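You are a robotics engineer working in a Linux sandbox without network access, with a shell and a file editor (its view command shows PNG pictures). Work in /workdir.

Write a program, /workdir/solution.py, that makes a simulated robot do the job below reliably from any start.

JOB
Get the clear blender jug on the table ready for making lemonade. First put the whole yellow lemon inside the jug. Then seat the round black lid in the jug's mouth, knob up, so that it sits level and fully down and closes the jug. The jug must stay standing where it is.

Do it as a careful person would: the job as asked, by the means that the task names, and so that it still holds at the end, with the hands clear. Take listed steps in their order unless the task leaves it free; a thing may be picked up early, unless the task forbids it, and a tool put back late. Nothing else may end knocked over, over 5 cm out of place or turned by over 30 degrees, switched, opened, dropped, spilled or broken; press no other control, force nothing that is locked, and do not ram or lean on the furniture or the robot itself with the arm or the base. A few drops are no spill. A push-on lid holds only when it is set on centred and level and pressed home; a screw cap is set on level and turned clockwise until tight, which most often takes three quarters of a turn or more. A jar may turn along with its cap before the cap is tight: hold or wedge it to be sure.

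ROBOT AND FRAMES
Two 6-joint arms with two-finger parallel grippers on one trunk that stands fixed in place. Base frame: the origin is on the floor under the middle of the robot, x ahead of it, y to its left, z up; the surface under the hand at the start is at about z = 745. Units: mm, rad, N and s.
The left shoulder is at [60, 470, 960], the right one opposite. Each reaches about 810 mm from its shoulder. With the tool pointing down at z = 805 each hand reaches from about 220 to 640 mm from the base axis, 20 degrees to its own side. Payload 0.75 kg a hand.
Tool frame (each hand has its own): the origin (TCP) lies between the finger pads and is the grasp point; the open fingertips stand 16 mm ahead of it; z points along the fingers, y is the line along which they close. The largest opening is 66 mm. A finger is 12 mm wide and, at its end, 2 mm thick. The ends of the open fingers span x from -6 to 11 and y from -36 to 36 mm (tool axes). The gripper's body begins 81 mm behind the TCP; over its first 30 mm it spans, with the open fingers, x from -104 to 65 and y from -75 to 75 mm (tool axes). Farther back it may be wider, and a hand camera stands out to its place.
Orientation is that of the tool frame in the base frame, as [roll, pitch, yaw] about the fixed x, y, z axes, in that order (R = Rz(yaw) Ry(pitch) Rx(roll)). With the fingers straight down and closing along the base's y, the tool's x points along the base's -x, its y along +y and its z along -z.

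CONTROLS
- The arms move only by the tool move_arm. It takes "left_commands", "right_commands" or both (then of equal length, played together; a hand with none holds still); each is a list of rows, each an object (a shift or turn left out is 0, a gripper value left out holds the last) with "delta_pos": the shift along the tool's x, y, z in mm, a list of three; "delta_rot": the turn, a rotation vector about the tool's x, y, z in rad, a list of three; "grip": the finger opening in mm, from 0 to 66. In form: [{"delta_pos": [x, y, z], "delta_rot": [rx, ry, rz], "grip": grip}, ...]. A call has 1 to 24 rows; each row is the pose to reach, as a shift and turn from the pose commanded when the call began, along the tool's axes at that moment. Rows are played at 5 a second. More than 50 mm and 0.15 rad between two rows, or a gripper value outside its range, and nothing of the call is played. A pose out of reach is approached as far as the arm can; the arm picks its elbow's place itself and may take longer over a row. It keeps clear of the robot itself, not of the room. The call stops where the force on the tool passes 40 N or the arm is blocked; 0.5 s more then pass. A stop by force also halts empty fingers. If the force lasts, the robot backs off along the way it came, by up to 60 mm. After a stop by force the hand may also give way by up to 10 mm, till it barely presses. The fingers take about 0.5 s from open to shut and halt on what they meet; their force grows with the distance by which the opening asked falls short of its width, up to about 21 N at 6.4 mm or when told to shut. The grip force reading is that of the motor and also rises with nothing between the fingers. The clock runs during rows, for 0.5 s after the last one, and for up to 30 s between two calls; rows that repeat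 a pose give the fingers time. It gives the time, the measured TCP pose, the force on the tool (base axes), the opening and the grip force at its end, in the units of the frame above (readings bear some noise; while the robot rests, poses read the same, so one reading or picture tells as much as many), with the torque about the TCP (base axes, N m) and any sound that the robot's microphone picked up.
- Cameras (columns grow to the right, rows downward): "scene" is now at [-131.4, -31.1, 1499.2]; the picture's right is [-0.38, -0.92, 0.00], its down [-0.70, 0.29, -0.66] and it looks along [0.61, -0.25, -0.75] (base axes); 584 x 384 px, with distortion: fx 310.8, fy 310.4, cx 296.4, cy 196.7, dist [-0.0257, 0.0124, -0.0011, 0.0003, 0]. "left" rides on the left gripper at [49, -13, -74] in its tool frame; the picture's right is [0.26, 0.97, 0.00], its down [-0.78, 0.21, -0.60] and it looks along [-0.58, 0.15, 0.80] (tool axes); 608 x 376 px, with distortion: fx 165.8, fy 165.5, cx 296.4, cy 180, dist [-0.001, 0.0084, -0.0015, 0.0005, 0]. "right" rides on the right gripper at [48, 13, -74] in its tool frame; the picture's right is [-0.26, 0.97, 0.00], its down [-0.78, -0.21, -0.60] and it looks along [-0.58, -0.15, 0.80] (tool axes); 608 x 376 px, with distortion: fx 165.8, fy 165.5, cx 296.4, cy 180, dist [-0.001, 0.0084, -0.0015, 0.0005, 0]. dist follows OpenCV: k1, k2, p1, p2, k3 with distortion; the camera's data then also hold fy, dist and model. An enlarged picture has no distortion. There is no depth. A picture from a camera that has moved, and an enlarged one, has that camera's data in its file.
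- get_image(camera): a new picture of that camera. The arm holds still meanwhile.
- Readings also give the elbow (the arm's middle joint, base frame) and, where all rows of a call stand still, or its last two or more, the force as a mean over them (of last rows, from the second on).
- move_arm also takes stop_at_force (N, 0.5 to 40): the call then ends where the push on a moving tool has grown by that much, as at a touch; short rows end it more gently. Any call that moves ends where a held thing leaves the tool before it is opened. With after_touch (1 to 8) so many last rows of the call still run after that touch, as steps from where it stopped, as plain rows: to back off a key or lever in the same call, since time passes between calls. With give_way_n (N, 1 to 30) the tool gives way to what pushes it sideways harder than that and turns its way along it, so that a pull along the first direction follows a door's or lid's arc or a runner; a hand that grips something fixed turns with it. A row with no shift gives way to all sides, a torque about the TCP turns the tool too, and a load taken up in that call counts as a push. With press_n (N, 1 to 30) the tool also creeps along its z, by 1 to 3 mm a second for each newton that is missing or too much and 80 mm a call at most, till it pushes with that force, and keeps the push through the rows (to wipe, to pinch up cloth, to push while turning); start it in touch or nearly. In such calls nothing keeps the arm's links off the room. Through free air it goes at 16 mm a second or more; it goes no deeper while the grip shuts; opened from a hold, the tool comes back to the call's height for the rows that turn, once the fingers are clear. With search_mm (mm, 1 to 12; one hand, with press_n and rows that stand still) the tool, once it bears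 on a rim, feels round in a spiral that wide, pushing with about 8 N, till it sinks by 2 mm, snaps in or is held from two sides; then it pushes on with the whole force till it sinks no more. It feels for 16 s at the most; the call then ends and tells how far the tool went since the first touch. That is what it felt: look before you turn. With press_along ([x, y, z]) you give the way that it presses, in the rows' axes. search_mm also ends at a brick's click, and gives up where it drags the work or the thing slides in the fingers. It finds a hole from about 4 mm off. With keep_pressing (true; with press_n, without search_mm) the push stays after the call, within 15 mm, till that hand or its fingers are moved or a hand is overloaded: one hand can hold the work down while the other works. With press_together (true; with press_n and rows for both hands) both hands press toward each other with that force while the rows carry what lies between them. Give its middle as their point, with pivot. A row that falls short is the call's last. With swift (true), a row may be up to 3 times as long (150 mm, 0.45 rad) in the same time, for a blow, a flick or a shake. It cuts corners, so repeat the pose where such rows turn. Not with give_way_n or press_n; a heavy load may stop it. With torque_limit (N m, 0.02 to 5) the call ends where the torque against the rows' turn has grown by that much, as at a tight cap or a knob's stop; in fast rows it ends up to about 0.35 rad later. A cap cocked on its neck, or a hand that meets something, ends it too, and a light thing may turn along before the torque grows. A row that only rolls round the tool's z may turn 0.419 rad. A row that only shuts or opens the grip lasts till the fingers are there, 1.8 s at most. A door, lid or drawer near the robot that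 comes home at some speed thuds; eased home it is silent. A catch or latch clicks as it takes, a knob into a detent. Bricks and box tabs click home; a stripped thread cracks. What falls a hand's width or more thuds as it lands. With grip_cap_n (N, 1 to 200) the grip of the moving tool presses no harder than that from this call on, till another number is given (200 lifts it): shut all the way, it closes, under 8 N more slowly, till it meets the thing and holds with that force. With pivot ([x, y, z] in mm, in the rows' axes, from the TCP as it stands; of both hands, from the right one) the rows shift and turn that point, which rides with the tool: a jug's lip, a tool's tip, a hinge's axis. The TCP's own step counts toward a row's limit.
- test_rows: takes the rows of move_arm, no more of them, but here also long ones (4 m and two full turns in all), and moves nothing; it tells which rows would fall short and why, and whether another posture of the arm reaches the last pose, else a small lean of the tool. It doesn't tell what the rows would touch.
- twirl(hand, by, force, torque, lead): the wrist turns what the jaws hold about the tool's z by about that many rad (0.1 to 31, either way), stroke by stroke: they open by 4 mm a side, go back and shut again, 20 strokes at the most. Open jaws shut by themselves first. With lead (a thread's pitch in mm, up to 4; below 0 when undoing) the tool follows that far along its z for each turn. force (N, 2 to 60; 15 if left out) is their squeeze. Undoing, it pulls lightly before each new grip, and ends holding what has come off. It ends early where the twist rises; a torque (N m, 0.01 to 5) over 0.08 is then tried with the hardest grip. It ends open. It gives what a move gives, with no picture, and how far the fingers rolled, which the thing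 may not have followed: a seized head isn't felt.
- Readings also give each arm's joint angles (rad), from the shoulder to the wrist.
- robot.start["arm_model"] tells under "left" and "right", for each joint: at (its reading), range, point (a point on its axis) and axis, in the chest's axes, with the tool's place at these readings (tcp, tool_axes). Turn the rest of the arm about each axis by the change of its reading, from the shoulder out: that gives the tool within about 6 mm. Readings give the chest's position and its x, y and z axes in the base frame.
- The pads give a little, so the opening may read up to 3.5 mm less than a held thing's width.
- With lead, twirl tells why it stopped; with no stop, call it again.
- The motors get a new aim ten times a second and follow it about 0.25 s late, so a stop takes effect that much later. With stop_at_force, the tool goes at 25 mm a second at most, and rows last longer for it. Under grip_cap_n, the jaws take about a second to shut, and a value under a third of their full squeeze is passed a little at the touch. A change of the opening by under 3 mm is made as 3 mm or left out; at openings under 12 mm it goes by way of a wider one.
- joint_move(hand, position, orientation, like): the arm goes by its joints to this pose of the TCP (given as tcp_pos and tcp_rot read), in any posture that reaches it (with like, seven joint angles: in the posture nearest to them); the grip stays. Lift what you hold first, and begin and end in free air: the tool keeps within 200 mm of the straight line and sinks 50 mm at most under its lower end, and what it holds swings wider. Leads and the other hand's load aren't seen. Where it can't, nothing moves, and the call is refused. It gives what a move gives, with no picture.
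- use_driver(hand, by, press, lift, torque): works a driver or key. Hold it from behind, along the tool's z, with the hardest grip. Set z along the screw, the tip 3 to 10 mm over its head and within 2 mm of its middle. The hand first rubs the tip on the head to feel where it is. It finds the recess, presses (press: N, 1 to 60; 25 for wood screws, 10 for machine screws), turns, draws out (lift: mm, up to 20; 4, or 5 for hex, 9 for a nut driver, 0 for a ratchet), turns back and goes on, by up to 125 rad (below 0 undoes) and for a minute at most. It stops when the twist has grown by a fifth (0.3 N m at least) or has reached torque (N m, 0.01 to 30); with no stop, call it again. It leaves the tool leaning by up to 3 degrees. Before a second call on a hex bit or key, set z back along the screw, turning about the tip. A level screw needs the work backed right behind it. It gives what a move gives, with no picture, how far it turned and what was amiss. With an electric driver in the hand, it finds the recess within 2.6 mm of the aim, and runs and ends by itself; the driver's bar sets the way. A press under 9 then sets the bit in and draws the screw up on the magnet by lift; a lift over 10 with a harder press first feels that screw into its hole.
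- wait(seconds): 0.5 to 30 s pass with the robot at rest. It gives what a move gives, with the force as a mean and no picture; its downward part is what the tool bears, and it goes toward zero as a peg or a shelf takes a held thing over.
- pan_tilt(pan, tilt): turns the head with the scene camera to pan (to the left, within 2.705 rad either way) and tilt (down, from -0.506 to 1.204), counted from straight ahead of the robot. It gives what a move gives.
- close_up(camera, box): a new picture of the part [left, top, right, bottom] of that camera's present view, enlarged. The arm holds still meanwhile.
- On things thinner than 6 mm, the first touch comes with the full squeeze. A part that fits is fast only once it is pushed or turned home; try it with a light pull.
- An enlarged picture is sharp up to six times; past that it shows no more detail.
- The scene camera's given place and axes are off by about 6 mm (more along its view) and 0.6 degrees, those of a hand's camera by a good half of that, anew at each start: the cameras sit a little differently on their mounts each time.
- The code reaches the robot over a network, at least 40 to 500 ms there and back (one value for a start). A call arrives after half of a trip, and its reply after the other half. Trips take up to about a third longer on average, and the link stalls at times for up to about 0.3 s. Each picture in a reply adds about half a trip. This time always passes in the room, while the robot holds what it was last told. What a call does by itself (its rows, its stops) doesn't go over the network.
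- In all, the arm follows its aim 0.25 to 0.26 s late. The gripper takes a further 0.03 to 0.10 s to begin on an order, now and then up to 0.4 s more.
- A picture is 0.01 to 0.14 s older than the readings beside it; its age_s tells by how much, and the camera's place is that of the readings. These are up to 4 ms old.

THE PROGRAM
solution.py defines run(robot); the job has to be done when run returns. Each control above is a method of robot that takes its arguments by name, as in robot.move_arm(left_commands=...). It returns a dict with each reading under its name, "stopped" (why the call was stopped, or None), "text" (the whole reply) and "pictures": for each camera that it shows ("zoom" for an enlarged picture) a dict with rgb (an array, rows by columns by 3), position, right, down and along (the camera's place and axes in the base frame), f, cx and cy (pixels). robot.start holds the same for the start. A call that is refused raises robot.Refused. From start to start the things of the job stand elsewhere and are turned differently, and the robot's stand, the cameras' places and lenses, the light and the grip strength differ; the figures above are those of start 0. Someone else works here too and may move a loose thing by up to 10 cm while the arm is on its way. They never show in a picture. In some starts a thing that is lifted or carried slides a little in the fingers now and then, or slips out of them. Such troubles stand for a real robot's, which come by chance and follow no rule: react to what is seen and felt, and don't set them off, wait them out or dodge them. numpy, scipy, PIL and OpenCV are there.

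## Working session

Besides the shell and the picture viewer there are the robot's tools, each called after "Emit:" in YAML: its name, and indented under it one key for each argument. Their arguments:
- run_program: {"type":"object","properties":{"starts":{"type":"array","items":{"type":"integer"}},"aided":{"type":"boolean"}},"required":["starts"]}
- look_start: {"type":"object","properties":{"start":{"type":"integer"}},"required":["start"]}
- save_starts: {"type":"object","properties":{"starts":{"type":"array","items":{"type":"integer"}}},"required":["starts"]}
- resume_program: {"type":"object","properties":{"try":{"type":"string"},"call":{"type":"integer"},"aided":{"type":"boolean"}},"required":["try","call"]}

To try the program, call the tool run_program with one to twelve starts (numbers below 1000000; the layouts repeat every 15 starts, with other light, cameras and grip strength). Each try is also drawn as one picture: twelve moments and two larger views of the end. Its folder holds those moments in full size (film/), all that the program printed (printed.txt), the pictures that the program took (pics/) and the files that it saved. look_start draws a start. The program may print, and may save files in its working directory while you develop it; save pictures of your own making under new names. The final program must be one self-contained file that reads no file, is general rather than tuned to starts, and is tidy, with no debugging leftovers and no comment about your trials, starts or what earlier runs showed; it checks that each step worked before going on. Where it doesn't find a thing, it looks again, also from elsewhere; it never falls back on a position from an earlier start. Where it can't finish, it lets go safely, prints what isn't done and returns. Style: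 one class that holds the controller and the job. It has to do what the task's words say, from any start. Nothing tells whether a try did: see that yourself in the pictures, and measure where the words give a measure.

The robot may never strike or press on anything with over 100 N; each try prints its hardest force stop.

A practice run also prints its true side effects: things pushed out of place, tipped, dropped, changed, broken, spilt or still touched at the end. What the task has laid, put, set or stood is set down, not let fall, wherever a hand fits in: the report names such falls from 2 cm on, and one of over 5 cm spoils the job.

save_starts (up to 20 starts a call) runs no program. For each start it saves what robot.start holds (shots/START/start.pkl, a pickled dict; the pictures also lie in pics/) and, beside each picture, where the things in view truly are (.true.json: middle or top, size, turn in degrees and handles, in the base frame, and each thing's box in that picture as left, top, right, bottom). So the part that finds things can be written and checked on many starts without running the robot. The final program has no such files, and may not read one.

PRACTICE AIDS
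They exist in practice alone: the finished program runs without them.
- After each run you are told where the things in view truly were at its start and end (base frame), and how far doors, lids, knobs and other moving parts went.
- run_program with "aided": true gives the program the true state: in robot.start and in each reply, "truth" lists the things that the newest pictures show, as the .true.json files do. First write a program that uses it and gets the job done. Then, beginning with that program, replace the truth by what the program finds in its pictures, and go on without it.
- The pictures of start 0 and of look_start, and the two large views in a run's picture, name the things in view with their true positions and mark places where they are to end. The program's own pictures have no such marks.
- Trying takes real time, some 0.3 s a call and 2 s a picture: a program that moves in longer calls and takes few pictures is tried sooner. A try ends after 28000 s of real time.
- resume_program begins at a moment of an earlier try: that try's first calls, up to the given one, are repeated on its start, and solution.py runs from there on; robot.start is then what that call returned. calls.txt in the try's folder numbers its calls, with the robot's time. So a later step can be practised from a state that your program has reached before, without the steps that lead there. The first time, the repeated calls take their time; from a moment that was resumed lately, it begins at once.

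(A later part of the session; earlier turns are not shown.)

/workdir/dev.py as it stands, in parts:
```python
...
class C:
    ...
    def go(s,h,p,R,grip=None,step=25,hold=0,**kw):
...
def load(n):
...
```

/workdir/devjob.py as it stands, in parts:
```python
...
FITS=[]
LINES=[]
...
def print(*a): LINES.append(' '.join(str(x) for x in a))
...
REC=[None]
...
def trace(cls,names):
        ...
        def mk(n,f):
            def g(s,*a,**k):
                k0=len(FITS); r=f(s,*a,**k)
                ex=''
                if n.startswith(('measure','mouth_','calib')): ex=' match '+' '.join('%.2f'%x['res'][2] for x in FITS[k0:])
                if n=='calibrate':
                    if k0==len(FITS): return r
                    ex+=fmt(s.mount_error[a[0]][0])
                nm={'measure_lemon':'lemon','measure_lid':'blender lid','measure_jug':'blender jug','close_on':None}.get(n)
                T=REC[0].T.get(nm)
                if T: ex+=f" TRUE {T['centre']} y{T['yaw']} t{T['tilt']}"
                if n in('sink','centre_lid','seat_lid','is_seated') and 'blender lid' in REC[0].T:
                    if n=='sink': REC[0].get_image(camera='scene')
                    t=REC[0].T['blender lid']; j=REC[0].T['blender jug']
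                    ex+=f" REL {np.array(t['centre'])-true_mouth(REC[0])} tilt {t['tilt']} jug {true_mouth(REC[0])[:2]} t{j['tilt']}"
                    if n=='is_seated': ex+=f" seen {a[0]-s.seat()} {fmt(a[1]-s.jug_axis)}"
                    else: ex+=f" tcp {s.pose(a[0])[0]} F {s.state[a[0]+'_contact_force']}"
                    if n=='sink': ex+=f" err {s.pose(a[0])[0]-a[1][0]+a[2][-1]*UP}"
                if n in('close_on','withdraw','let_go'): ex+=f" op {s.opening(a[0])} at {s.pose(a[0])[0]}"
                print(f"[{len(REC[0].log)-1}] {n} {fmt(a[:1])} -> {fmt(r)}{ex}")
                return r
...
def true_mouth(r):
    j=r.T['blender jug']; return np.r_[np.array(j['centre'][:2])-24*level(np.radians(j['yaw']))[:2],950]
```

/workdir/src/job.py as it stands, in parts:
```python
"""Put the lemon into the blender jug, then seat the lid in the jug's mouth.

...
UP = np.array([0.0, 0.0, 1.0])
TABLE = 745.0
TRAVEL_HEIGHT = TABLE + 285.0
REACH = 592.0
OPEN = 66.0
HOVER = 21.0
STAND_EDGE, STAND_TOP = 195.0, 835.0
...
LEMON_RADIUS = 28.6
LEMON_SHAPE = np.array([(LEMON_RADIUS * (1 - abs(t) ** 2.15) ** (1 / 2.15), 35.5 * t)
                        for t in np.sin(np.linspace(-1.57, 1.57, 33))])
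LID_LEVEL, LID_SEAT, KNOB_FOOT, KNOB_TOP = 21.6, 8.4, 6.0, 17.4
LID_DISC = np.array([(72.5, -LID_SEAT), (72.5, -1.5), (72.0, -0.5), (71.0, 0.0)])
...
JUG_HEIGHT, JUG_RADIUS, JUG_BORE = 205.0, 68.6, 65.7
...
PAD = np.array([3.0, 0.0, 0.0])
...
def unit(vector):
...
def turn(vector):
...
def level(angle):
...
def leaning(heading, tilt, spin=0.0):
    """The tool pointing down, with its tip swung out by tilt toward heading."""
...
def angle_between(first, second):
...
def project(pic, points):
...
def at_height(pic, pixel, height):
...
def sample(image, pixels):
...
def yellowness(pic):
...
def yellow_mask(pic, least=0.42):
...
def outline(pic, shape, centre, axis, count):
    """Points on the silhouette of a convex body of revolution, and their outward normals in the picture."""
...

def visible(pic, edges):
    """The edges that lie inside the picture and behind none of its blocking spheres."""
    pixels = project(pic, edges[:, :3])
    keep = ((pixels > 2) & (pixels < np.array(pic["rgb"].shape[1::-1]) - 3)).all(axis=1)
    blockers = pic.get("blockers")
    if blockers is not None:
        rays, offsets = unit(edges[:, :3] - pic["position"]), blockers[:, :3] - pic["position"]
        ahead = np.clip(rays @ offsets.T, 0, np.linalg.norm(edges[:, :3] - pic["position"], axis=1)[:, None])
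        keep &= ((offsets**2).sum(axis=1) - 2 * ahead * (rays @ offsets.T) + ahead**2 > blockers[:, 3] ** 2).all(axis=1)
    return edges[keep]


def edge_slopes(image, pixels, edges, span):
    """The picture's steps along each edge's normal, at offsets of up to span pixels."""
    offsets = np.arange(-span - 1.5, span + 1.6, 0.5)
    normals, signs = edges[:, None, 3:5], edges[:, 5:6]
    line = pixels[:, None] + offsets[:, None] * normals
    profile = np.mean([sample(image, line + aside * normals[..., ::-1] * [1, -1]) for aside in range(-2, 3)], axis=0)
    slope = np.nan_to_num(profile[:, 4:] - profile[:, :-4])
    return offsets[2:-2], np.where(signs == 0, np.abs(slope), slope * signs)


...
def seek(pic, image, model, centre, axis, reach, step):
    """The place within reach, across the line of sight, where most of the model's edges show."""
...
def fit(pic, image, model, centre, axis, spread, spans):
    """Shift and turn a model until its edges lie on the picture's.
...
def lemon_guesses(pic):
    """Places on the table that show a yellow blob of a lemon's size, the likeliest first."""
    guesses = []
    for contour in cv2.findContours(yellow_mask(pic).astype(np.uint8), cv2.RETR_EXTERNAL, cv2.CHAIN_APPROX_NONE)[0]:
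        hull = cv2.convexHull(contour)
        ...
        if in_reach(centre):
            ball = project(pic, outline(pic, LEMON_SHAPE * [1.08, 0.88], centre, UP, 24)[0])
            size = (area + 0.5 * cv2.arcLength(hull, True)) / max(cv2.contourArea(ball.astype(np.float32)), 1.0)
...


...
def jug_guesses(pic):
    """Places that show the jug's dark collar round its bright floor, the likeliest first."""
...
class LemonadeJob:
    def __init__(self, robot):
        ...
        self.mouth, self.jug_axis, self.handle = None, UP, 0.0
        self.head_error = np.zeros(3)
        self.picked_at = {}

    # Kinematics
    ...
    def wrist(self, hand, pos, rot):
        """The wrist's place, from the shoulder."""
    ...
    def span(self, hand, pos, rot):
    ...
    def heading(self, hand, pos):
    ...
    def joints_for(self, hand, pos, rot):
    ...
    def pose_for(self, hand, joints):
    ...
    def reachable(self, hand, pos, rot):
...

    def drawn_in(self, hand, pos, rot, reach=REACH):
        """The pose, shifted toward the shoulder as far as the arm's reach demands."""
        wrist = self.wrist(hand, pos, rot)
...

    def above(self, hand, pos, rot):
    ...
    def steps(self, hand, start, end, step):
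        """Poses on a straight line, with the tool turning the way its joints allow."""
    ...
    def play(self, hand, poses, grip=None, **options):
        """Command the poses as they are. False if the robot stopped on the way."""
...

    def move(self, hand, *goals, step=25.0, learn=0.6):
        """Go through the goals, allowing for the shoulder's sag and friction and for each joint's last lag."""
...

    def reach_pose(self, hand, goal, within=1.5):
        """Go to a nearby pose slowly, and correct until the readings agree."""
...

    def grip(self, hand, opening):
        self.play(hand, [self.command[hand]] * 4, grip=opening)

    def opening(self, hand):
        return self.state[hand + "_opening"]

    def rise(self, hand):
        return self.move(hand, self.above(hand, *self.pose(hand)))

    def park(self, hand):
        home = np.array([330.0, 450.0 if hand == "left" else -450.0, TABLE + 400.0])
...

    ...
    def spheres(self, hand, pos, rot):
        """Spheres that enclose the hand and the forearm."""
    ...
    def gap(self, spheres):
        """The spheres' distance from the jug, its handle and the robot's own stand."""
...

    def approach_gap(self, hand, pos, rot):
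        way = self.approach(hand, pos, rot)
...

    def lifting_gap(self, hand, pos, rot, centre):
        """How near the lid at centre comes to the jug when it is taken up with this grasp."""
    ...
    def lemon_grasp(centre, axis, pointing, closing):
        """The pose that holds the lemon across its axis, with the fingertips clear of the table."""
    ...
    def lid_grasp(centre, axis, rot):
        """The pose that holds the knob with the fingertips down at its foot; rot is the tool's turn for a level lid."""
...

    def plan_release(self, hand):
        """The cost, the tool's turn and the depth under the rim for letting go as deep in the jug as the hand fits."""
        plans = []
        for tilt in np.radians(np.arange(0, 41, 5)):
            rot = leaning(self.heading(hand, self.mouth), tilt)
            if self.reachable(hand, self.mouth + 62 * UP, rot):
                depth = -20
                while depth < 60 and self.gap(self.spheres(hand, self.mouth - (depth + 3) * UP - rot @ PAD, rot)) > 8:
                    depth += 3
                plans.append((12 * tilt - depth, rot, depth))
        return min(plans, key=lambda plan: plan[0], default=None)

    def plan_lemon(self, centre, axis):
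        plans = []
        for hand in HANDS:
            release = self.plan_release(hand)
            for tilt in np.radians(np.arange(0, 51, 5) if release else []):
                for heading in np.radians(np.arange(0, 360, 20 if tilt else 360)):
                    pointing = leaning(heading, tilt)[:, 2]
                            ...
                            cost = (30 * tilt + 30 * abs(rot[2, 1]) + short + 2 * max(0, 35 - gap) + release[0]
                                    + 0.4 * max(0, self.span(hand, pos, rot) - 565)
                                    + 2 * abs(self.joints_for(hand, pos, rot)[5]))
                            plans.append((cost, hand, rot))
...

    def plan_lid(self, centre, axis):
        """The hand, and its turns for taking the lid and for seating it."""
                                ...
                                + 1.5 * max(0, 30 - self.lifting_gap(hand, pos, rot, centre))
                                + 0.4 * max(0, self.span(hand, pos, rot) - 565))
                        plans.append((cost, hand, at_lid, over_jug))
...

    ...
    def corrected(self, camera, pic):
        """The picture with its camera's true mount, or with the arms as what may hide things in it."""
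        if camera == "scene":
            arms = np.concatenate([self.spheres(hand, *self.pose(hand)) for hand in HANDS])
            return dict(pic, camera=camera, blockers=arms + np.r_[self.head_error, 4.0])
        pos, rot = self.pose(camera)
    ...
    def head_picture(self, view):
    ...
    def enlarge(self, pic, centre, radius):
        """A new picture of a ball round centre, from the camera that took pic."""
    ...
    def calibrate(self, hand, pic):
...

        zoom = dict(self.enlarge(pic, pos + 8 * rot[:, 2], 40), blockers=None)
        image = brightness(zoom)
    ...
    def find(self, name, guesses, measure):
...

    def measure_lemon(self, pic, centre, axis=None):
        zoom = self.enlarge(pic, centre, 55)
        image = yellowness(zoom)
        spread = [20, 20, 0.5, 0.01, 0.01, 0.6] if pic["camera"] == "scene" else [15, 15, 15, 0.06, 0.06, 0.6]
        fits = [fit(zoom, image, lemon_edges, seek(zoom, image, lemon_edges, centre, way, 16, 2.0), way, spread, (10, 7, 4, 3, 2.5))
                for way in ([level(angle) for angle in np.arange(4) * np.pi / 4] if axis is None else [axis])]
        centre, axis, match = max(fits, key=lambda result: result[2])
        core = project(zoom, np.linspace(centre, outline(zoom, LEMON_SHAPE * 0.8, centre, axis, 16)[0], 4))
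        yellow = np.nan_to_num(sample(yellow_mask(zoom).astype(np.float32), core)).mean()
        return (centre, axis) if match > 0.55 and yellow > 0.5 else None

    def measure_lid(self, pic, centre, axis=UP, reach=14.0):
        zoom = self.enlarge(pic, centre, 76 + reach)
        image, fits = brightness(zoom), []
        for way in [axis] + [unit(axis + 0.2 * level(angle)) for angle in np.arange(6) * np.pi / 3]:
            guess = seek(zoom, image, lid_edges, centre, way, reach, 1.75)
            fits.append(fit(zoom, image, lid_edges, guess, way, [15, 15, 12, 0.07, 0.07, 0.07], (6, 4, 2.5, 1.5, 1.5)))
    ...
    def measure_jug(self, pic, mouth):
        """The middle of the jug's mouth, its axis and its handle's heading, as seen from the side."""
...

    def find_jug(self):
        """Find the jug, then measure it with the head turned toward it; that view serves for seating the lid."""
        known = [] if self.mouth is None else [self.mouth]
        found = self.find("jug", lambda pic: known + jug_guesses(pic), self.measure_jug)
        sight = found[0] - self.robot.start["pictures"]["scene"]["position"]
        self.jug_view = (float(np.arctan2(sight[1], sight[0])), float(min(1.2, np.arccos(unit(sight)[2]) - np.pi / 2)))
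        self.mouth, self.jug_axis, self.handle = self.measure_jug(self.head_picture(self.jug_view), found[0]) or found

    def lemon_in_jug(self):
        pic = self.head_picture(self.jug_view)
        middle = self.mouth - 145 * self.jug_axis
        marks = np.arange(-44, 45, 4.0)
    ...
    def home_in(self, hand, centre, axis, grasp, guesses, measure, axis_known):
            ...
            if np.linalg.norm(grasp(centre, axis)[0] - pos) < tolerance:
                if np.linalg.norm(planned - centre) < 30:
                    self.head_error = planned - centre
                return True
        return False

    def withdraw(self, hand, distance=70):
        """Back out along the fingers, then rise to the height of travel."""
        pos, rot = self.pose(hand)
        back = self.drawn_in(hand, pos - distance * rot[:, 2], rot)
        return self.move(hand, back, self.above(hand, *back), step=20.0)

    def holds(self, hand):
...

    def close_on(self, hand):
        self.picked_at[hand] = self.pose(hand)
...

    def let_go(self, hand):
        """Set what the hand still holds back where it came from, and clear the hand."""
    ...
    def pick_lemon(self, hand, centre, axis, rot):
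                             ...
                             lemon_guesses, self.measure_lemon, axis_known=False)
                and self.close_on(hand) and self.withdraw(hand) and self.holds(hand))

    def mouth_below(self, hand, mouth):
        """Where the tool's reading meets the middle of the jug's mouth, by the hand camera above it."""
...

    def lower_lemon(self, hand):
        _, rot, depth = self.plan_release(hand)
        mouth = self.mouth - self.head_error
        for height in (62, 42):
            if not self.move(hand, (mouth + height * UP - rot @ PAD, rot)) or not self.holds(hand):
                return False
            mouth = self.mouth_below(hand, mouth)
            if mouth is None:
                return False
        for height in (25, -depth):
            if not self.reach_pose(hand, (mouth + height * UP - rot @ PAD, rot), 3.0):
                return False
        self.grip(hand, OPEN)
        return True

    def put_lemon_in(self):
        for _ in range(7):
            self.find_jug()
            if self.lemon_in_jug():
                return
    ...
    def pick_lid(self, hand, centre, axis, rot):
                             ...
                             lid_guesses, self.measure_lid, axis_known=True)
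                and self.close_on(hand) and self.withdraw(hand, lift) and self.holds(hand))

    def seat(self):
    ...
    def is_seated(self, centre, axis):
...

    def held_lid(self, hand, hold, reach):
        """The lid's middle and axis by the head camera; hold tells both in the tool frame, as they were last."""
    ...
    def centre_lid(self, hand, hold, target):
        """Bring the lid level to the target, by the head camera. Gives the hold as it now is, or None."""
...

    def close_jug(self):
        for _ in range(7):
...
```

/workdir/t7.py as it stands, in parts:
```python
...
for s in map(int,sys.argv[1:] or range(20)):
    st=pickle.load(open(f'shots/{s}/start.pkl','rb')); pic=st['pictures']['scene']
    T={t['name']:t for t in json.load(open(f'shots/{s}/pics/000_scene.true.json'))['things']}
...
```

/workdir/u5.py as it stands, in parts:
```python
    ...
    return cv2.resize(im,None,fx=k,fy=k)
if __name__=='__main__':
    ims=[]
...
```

View /workdir/v/a.png

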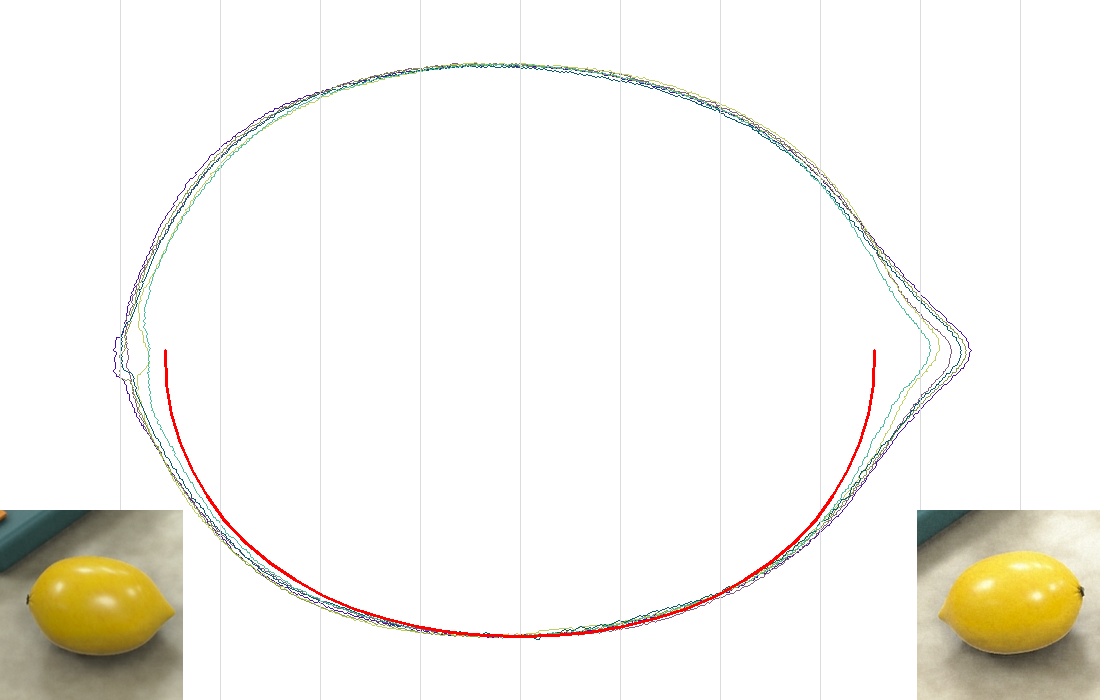

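```bash
cd /workdir; cp src/job.py src/job_v2.py; python - <<'E'
s=open('src/job.py').read()
def rep(a,b,n=1):
    global s
    assert s.count(a)==n,(a,s.count(a))
    s=s.replace(a,b)
def cut(a,b,new):
    global s
    i=s.index(a); j=s.index(b,i) if b else len(s)
    s=s[:i]+new+s[j:]
cut('LEMON_SHAPE = ','LID_LEVEL, ','''LEMON_SHAPE = np.array([(2.0, -38.3), (9.1, -35.5), (13.9, -32.5), (17.9, -29.5), (21.7, -25.5), (24.6, -20.5),
                        (26.8, -14.5), (28.0, -8.5), (28.6, -1.5), (28.4, 4.5), (27.9, 9.5), (26.4, 15.5),
                        (24.4, 21.5), (21.9, 26.5), (18.8, 30.5), (14.5, 34.5), (1.0, 45.0)])
''')
rep('LEMON_SHAPE * [1.08, 0.88]','LEMON_SHAPE * [1.08, 0.8]')
rep('REACH = 592.0\nOPEN = 66.0\n','EASY_SPAN, REACH = 562.0, 590.0\nOPEN = 66.0\nLEMON_SQUEEZE, FULL_SQUEEZE = 9.0, 200.0\n')
rep('LID_LEVEL, LID_SEAT, KNOB_FOOT, KNOB_TOP = 21.6, 8.4, 6.0, 17.4','LID_LEVEL, LID_SEAT, KNOB_FOOT = 21.6, 8.4, 6.0')
cut('def visible(','def edge_slopes','''def in_sight(eye, blockers, points):
    """Which of the points lie behind none of the blocking spheres."""
    rays, offsets = unit(points - eye), blockers[:, :3] - eye
    ahead = np.clip(rays @ offsets.T, 0, np.linalg.norm(points - eye, axis=1)[:, None])
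    return ((offsets**2).sum(axis=1) - 2 * ahead * (rays @ offsets.T) + ahead**2 > blockers[:, 3] ** 2).all(axis=1)


def visible(pic, edges):
    pixels = project(pic, edges[:, :3])
    inside = ((pixels > 2) & (pixels < np.array(pic["rgb"].shape[1::-1]) - 3)).all(axis=1)
    return edges[inside & in_sight(pic["position"], pic["blockers"], edges[:, :3])]


''')
rep('blockers=None)','blockers=np.zeros((0, 4)))')
rep('''        self.head_error = np.zeros(3)
        self.picked_at = {}
''','''        self.eye = np.array(robot.start["pictures"]["scene"]["position"])
        self.eye_error = np.zeros(3)  # how far the head camera's given place is off
        self.head_error = np.zeros(3)  # where the head camera sees a point, less where the arm reads it
        self.picked_at = {}  # the pose in which a hand took what it holds
        self.hold = None  # the middle and axis of the held thing in the tool frame
''')
rep('def drawn_in(self, hand, pos, rot, reach=REACH):','def drawn_in(self, hand, pos, rot, reach=EASY_SPAN):')
rep("as far as the arm's reach demands","as far as needed to keep the wrist within reach")
cut('    def move(self','    def reach_pose','''    def follow(self, hand, goal, step):
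        """Go straight to the goal, allowing for the shoulder's sag and friction and for each joint's last lag."""
        here = self.pose(hand)
        shoulder, commands = self.joints_for(hand, *here)[1], [self.command[hand]]
        for pose in self.steps(hand, here, goal, step):
            pose = self.drawn_in(hand, *pose, reach=REACH + 8)
            joints = self.joints_for(hand, *pose)
            if abs(joints[1] - shoulder) > 0.003:
                self.shoulder_way[hand], shoulder = np.sign(joints[1] - shoulder), joints[1]
            lever = np.hypot(*self.wrist(hand, *pose)[:2])
            aim = joints - self.joint_bias[hand]
            aim[1] += 0.013 - 5e-5 * lever + self.shoulder_way[hand] * (0.004 + 2.3e-5 * lever)
            commands += self.steps(hand, commands[-1], self.pose_for(hand, aim), 45.0)
        if not self.play(hand, commands[1:] + commands[-1:] * 2):
            return False
        lag = self.joints_for(hand, *self.pose(hand)) - joints
        self.joint_bias[hand] = np.clip(self.joint_bias[hand] + 0.6 * lag, -0.03, 0.03)
        return True

    def move(self, hand, *goals, step=25.0):
        """Go through the goals. Near full stretch the joints' friction alone can trip the force stop,
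        so a move that stops there is tried twice more, slowly."""
        for goal in goals:
            for pace in (step, min(step, 8.0), min(step, 4.0)):
                if self.follow(hand, goal, pace):
                    break
                if "force" not in self.state["stopped"] or self.span(hand, *self.pose(hand)) < EASY_SPAN - 10:
                    return False
            else:
                return False
        return True

''')
cut('    def grip(self','    def opening','''    def grip(self, hand, opening, **options):
        self.play(hand, [self.command[hand]] * 8, grip=opening, **options)

''')
cut('    def rise(self','    def park','')
rep('''    def approach_gap(self''','''    def strain(self, hand, pos, rot):
        return max(0.0, self.span(hand, pos, rot) - EASY_SPAN)

    def approach_gap(self''')
cut('    def plan_release','    def plan_lemon','''    def plan_release(self, hand):
        """The cost, the tool's turn and the depth under the rim for letting go of the lemon: as deep in the jug
        as the hand fits, and so that the head camera sees it over the mouth."""
        plans, over = [], self.mouth + 55 * UP
        border = over + LEMON_RADIUS * np.array([level(angle) for angle in np.linspace(0, 2 * np.pi, 24)])
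        for tilt in np.radians(np.arange(0, 56, 5)):
            for aside in np.radians([0, -30, 30]):
                rot = leaning(self.heading(hand, self.mouth) + aside, tilt)
                if self.reachable(hand, over, rot):
                    depth = -20
                    while depth < 60 and self.gap(self.spheres(hand, self.mouth - (depth + 3) * UP - rot @ PAD, rot)) > 10:
                        depth += 3
                    shown = in_sight(self.eye, self.spheres(hand, over, rot), border).mean()
                    cost = 12 * tilt + 4 * abs(aside) - 0.5 * depth + 80 * max(0, 0.6 - shown) + self.strain(hand, over, rot)
                    plans.append((cost, rot, depth))
        return min(plans, key=lambda plan: plan[0], default=None)

''')
rep('''                                    + 0.4 * max(0, self.span(hand, pos, rot) - 565)
                                    + 2 * abs(self.joints_for(hand, pos, rot)[5]))''','''                                    + self.strain(hand, pos, rot) + 2 * abs(self.joints_for(hand, pos, rot)[5]))''')
rep('''                                + 0.4 * max(0, self.span(hand, pos, rot) - 565))''','''                                + self.strain(hand, pos, rot))''')
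rep('''            return dict(pic, camera=camera, blockers=arms + np.r_[self.head_error, 4.0])''','''            return dict(pic, camera=camera, position=pic["position"] - self.eye_error,
                        blockers=arms + np.r_[self.head_error, 3.0])''')
rep("The picture with its camera's true mount, or with the arms as what may hide things in it.","The picture with its camera's true place, and with spheres for the robot's parts that may hide things.")
cut('    def measure_lemon','    def measure_lid','''    def measure_lemon(self, pic, centre, axis=None):
        """The lemon's middle and axis. The head camera is too far off to judge its distance: it keeps the height."""
        zoom = self.enlarge(pic, centre, 66)
        image, fits = yellowness(zoom), []
        for way in [level(angle) for angle in np.arange(8) * np.pi / 4] if axis is None else [axis, -axis]:
            guess = seek(zoom, image, lemon_edges, centre, way, 22, 2.0)
            fits.append(fit(zoom, image, lemon_edges, guess, way, [15, 15, 15, 0.1, 0.1, 0.6], (10, 7, 4, 3, 2.5)))
        seen, axis, match = max(fits, key=lambda result: result[2])
        core = np.concatenate(np.linspace(seen, outline(zoom, LEMON_SHAPE * 0.8, seen, axis, 16)[0], 4))
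        core = core[in_sight(zoom["position"], zoom["blockers"], core)]
        yellow = np.nan_to_num(sample(yellow_mask(zoom).astype(np.float32), project(zoom, core[None]))) if len(core) else [0]
        if match < 0.5 or np.mean(yellow) < 0.5:
            return None
        return at_height(zoom, project(zoom, seen), centre[2]) if pic["camera"] == "scene" else seen, axis

''')
rep('def measure_lid(self, pic, centre, axis=UP, reach=14.0):','def measure_lid(self, pic, centre, axis=UP, reach=21.0):')
cut('    def find_jug','    def lemon_in_jug','''    def find_jug(self):
        """Find the jug and measure it with the head turned toward it. Its known height corrects the camera's place."""
        known = [] if self.mouth is None else [self.mouth]
        found = self.find("jug", lambda pic: known + jug_guesses(pic), self.measure_jug)
        sight = unit(found[0] - self.eye)
        self.jug_view = (float(np.arctan2(sight[1], sight[0])), float(min(1.2, -np.arcsin(sight[2]))))
        mouth, self.jug_axis, self.handle = self.measure_jug(self.head_picture(self.jug_view), found[0]) or found
        error = sight * (mouth[2] - TABLE - JUG_HEIGHT) / sight[2]
        self.mouth, self.eye_error = mouth - error, self.eye_error + error

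''')
rep('''                if np.linalg.norm(planned - centre) < 30:
                    self.head_error = planned - centre
                return True
''','''                if np.linalg.norm(planned - centre) < 30:
                    self.head_error = planned - centre
                self.hold = rot.T @ (centre - pos) * [1, 0, 1], rot.T @ axis
                return True
''')
rep('''        back = self.drawn_in(hand, pos - distance * rot[:, 2], rot)
''','''        back = pos - distance * rot[:, 2], rot
''')
cut('    def close_on','    def let_go','''    def close_on(self, hand, squeeze):
        self.picked_at[hand] = self.pose(hand)
        self.grip(hand, 0.0, grip_cap_n=squeeze)
        return self.holds(hand)

    def see_held(self, hand, measure):
        """The held thing's middle and axis by the head camera, or None. Notes how the readings relate to them."""
        if not self.holds(hand):
            return None
        pos, rot = self.pose(hand)
        centre = pos + rot @ self.hold[0]
        seen = measure(self.head_picture(self.jug_view), centre + self.head_error, rot @ self.hold[1])
        if seen is not None:
            self.head_error, self.hold = seen[0] - centre, (self.hold[0], rot.T @ seen[1])
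        return seen

    def holding_at(self, centre, rot):
        """The pose that has the held thing where the head camera sees centre."""
        return centre - self.head_error - rot @ self.hold[0], rot

''')
rep('self.close_on(hand) and self.withdraw(hand) and','self.close_on(hand, LEMON_SQUEEZE) and self.withdraw(hand) and')
rep('self.close_on(hand) and self.withdraw(hand, lift)','self.close_on(hand, FULL_SQUEEZE) and self.withdraw(hand, lift)')
cut('    def mouth_below','    def put_lemon_in','''    def lower_lemon(self, hand):
        """Centre the lemon over the mouth and open the hand inside it; at the rim if the centring isn't confirmed."""
        _, rot, depth = self.plan_release(hand)
        if not self.move(hand, self.above(hand, *self.holding_at(self.mouth, rot))):
            return False
        for height in (60, 50, 45):
            if not self.reach_pose(hand, self.holding_at(self.mouth + height * UP, rot), 3.0) or not self.holds(hand):
                return False
            seen = self.see_held(hand, self.measure_lemon)
            if seen is not None and np.hypot(*(seen[0] - self.mouth)[:2]) < 3.5:
                break
        else:
            depth = min(depth, -5)
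        if not all(self.reach_pose(hand, self.holding_at(self.mouth + height * UP, rot), 3.0) for height in (25, -depth)):
            return False
        self.grip(hand, OPEN)
        return True

''')
cut('    def held_lid','    def close_jug','''    def centre_lid(self, hand, target):
        """Bring the lid level to the target, looking after each move. False if the lid is lost or the arm stops."""
        for _ in range(6):
            seen = self.see_held(hand, self.measure_lid)
            if seen is None:
                return False
            off, slant = seen[0] - target, angle_between(seen[1], self.jug_axis)
            if np.hypot(*off[:2]) < 1.2 and abs(off[2]) < 4 and slant < 0.03:
                break
            rot = (turn(np.cross(seen[1], self.jug_axis)) if slant > 0.02 else np.eye(3)) @ self.pose(hand)[1]
            clearance = 12 if np.hypot(*off[:2]) > 4 or slant > 0.05 else 0
            if not self.reach_pose(hand, self.holding_at(target + clearance * UP, rot), 1.0):
                return False
        return True

    def sink(self, hand, start, depths):
        """Lower the tool straight down from the pose start, to one depth after the other."""
        return self.move(hand, *[(start[0] - depth * UP, start[1]) for depth in depths], step=4.0)

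    def seat_lid(self, hand, rot):
        """Carry the lid over the jug, lower it in, press it down and let go. A lid that catches on the rim
        slants away from that side, which tells how to correct the aim."""
        aim = self.seat() + HOVER * UP
        if not self.move(hand, self.above(hand, *self.holding_at(aim, rot))):
            return False
        for _ in range(5):
            if not self.centre_lid(hand, aim):
                return False
            start = self.holding_at(aim, self.pose(hand)[1])
            self.sink(hand, start, (4, 8, 13, HOVER - 2, HOVER + 3))
            seen = self.see_held(hand, self.measure_lid)
            if seen is not None and angle_between(seen[1], self.jug_axis) < 0.04:
                self.sink(hand, start, (HOVER + 10,))
                seen = self.see_held(hand, self.measure_lid)
            if not self.holds(hand):
                return False
            if seen is not None and self.is_seated(*seen):
                self.play(hand, [self.pose(hand)] * 2)
                self.grip(hand, OPEN)
                return self.withdraw(hand, 25)
            if seen is not None:
                aim = aim + 3.0 * unit((seen[1] - self.jug_axis) * [1, 1, 0])
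            self.sink(hand, start, (-12,))
        return False

''')
open('src/job.py','w').write(s)
d=open('devjob.py').read()
d=d.replace("'seat_lid','is_seated'","'see_held','seat_lid','is_seated'")
d=d.replace("""                if n in('close_on'""","""                if n=='see_held' and r is not None and a[1].__name__!='x':
                    R_=REC[0]; nm='lemon' if s.pose(a[0]) and 'lemon' in LINES[-1] else 'blender lid'
                    if nm in R_.T: ex+=f" SEEN {r[0]-s.mouth} REL {np.array(R_.T[nm]['centre'])-true_mouth(R_)}"
                if n in('close_on'""")
d=d.replace("-24*level","-25*level")
d=d.replace("' '.join('%.2f'%x['res'][2] for x in FITS[k0:])","('%.2f'%max(x['res'][2] for x in FITS[k0:]) if n!='measure_jug' and FITS[k0:] else ' '.join('%.2f'%x['res'][2] for x in FITS[k0:]))")
open('devjob.py','w').write(d)
E
cat > plans.py <<'E'
import sys,glob,pickle,json,time; sys.path[:0]=['src']
from job import *
np.set_printoptions(suppress=True,linewidth=200,precision=0)
class Fake: pass
def setup(s):
    r=Fake(); r.start=pickle.load(open(f'shots/{s}/start.pkl','rb')); c=LemonadeJob(r)
    t=json.load(open(glob.glob(f'shots/{s}/pics/*scene.true.json')[0])); t=t if isinstance(t,list) else t.get('things',t); T={x['name']:x for x in t}
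    j=T['blender jug']; c.handle=np.radians(j['yaw']); c.mouth=np.r_[np.array(j['centre'][:2])-25*level(c.handle)[:2],950]
    return c,np.array(T['lemon']['centre']),level(np.radians(T['lemon']['yaw'])),np.r_[T['blender lid']['centre'][:2],766.6]
deg=lambda R: round(np.degrees(np.arccos(-R[2,2])))
def lemon(c,L,a):
    h,R=c.plan_lemon(L,a); p,R=c.lemon_grasp(L,a,R[:,2],R[:,1]); cost,Rr,d=c.plan_release(h); over=c.mouth+55*UP
    border = over + LEMON_RADIUS * np.array([level(angle) for angle in np.linspace(0, 2 * np.pi, 24)])
    return f"{h[0]} t{deg(R)} roll{np.degrees(np.arcsin(abs(R[2,1]))):.0f} short{(L-p)@R[:,2]:.0f} span{c.span(h,p,R):.0f}/{c.span(h,p-70*R[:,2],R):.0f} gap{c.approach_gap(h,p,R):.0f} | rel t{deg(Rr)} d{d} span{c.span(h,over,Rr):.0f} vis{in_sight(c.eye,c.spheres(h,over,Rr),border).mean():.2f}"
def lid(c,D):
    h,R,Rj=c.plan_lid(D,UP); p,R=c.lid_grasp(D,UP,R)
    return f"{h[0]} t{deg(R)} span{c.span(h,p,R):.0f}/{c.span(h,p-70*R[:,2],R):.0f} gap{c.approach_gap(h,p,R):.0f} lift{c.lifting_gap(h,p,R,D):.0f}"
if __name__=='__main__':
  for s in range(15):
    c,L,a,D=setup(s); t=time.time(); x=lemon(c,L,a); t1=time.time(); print(s,x,'|| lid',lid(c,D),'%.1f %.1f'%(t1-t,time.time()-t1))
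E
python plans.py
cat > u7.py <<'E'
import sys,glob,pickle; sys.path[:0]=['src']
from job import *
for d in sorted(glob.glob('runs/00[89]_*'),key=lambda d:int(d.split('start')[1])):
    F=[f for f in pickle.load(open(d+'/fits.pkl','rb')) if f['model']=='lemon_edges']; G={}
    for f in F: G.setdefault(f['n'],[]).append(f)
    o=[]
    for n,fs in list(G.items())[:7]:
        f=max(fs,key=lambda f:f['res'][2]); z=f['pic']; im=yellowness(z); a=f['res'][1]; c=f['res'][0]
        r=[fit(z,im,lemon_edges,seek(z,im,lemon_edges,c,w,22,2.),w,[15,15,15,.1,.1,.6],(10,7,4,3,2.5)) for w in(a,-a)]
        b=max(r,key=lambda r:r[2]); o.append(f"{f['res'][2]:.2f}>{b[2]:.2f}({min(x[2] for x in r):.2f})")
    print(d[9:],*o)
E
python u7.py
```

```text
0 l t35 roll1 short-0 span537/549 gap36 | rel t55 d-5 span553 vis0.67 || lid r t20 span563/545 gap53 lift112 1.0 0.4
1 r t5 roll0 short0 span493/498 gap38 | rel t0 d25 span447 vis0.62 || lid r t23 span562/543 gap34 lift73 1.0 0.4
2 l t0 roll0 short0 span534/541 gap79 | rel t30 d13 span563 vis0.58 || lid r t15 span559/548 gap84 lift83 0.6 0.5
3 r t10 roll6 short0 span564/558 gap30 | rel t0 d25 span430 vis0.62 || lid r t10 span564/559 gap80 lift103 0.7 0.6
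start0 0.94>0.78(0.76) 0.67>0.82(0.58) 0.68>0.80(0.70) 0.69>0.89(0.72) 0.70>0.88(0.68) 0.85>0.90(0.72) 0.90>0.91(0.62)
start1 0.63>0.82(0.81) 0.72>0.90(0.73) 0.82>0.89(0.74) 0.96>0.88(0.70) 0.92>0.86(0.69) 0.93>0.84(0.67) 0.85>0.83(0.66)
start2 0.62>0.90(0.67) 0.67>0.82(0.68) 0.71>0.91(0.59) 0.74>0.82(0.66) 0.84>0.84(0.58) 0.92>0.93(0.53) 0.91>0.85(0.57)
start3 0.89>0.93(0.86) 0.78>0.74(0.61) 0.83>0.78(0.57) 0.80>0.87(0.60) 0.86>0.88(0.58) 0.87>0.89(0.60) 0.86>0.86(0.68)
start4 0.88>0.83(0.72) 0.62>0.98(0.79) 0.68>0.94(0.79) 0.64>0.91(0.83) 0.58>0.92(0.80) 0.64>0.98(0.79) 0.65>0.97(0.77)
start5 0.84>0.96(0.80) 0.77>0.97(0.76) 0.84>0.94(0.68) 0.96>0.90(0.69) 0.92>0.87(0.69) 0.94>0.93(0.61) 0.89>0.92(0.64)
start6 0.56>0.77(0.72) 0.75>0.94(0.83) 0.66>0.88(0.72) 0.66>0.92(0.71) 0.58>0.89(0.70) 0.62>0.91(0.76) 0.58>0.86(0.65)
start7 0.76>0.78(0.71) 0.80>0.73(0.61) 0.83>0.69(0.62) 0.92>0.86(0.57) 0.86>0.83(0.53) 0.83>0.81(0.57) 0.83>0.81(0.62)
start8 0.64>0.80(0.78) 0.67>0.94(0.80) 0.66>0.90(0.77) 0.66>0.94(0.81) 0.69>0.88(0.79) 0.59>0.89(0.82) 0.62>0.92(0.79)
start9 0.70>0.94(0.74) 0.62>0.89(0.77) 0.54>0.89(0.78) 0.70>0.98(0.78) 0.58>0.93(0.78) 0.53>0.92(0.80) 0.72>0.93(0.69)
start10 0.56>0.67(0.66) 0.71>0.90(0.84) 0.58>0.83(0.82) 0.53>0.90(0.73) 0.51>0.73(0.64) 0.57>0.76(0.72) 0.73>0.91(0.83)
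start11 0.69>0.90(0.76) 0.64>0.93(0.70) 0.66>0.86(0.78) 0.68>0.92(0.71) 0.60>0.96(0.76) 0.59>0.94(0.73) 0.63>0.94(0.84)
start12 0.69>0.91(0.78) 0.78>0.84(0.66) 0.87>0.66(0.62) 0.94>0.72(0.69) 0.64>0.88(0.73) 0.78>0.74(0.66) 0.88>0.76(0.74)
start13 0.58>0.91(0.72) 0.61>0.90(0.79) 0.61>0.87(0.84) 0.61>0.92(0.87) 0.77>0.90(0.78) 0.67>0.91(0.73) 0.67>0.89(0.78)
start14 0.61>0.88(0.74) 0.71>0.90(0.71) 0.79>0.90(0.74) 0.94>0.92(0.64) 0.94>0.88(0.67) 0.87>0.94(0.62) 0.88>0.92(0.60)/workdir/plans.py:10: RuntimeWarning: invalid value encountered in arccos
  deg=lambda R: round(np.degrees(np.arccos(-R[2,2])))
Traceback (most recent call last):
  File "/workdir/plans.py", line 20, in <module>
    c,L,a,D=setup(s); t=time.time(); x=lemon(c,L,a); t1=time.time(); print(s,x,'|| lid',lid(c,D),'%.1f %.1f'%(t1-t,time.time()-t1))
                                       ~~~~~^^^^^^^
  File "/workdir/plans.py", line 14, in lemon
    return f"{h[0]} t{deg(R)} roll{np.degrees(np.arcsin(abs(R[2,1]))):.0f} short{(L-p)@R[:,2]:.0f} span{c.span(h,p,R):.0f}/{c.span(h,p-70*R[:,2],R):.0f} gap{c.approach_gap(h,p,R):.0f} | rel t{deg(Rr)} d{d} span{c.span(h,over,Rr):.0f} vis{in_sight(c.eye,c.spheres(h,over,Rr),border).mean():.2f}"
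                                                                                                                                                                                                ~~~^^^^
  File "/workdir/plans.py", line 10, in <lambda>
    deg=lambda R: round(np.degrees(np.arccos(-R[2,2])))
                  ~~~~~^^^^^^^^^^^^^^^^^^^^^^^^^^^^^^^^
ValueError: cannot convert float NaN to integer
```

```bash
cd /workdir; sed -i 's/np.arccos(-R\[2,2\])/np.arccos(min(1,-R[2,2]))/' plans.py; python plans.py
```

```text
0 l t35 roll1 short-0 span537/549 gap36 | rel t55 d-5 span553 vis0.67 || lid r t20 span563/545 gap53 lift112 1.0 0.4
1 r t5 roll0 short0 span493/498 gap38 | rel t0 d25 span447 vis0.62 || lid r t23 span562/543 gap34 lift73 1.0 0.4
2 l t0 roll0 short0 span534/541 gap79 | rel t30 d13 span563 vis0.58 || lid r t15 span559/548 gap84 lift83 0.6 0.5
3 r t10 roll6 short0 span564/558 gap30 | rel t0 d25 span430 vis0.62 || lid r t10 span564/559 gap80 lift103 0.8 0.6
4 r t10 roll10 short-0 span562/557 gap34 | rel t0 d25 span528 vis0.62 || lid r t8 span560/559 gap65 lift44 0.8 0.7
5 l t0 roll0 short0 span473/480 gap76 | rel t45 d4 span553 vis0.67 || lid r t40 span561/517 gap42 lift120 0.7 0.2
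6 r t15 roll8 short-0 span545/549 gap33 | rel t0 d25 span529 vis0.67 || lid r t40 span561/517 gap74 lift134 1.0 0.1
7 l t10 roll5 short0 span561/554 gap73 | rel t55 d-5 span549 vis0.58 || lid r t32 span562/527 gap96 lift198 0.6 0.2
8 r t0 roll0 short0 span558/564 gap39 | rel t0 d25 span437 vis0.62 || lid r t28 span561/533 gap62 lift144 0.6 0.3
9 l t0 roll0 short0 span558/564 gap73 | rel t30 d13 span552 vis0.58 || lid r t8 span539/538 gap87 lift91 0.6 0.7
10 l t30 roll1 short-0 span556/523 gap40 | rel t35 d10 span552 vis0.58 || lid r t25 span561/536 gap71 lift85 0.3 0.4
11 r t25 roll22 short7 span560/552 gap32 | rel t0 d25 span549 vis0.71 || lid r t32 span564/537 gap31 lift34 0.7 0.3
12 l t10 roll8 short0 span558/553 gap40 | rel t25 d16 span552 vis0.58 || lid r t27 span560/532 gap162 lift181 0.5 0.3
13 r t10 roll9 short0 span548/551 gap28 | rel t0 d25 span487 vis0.58 || lid r t32 span563/529 gap47 lift74 0.7 0.2
14 l t30 roll25 short9 span567/538 gap107 | rel t40 d7 span563 vis0.62 || lid r t12 span559/551 gap117 lift114 0.3 0.6
```

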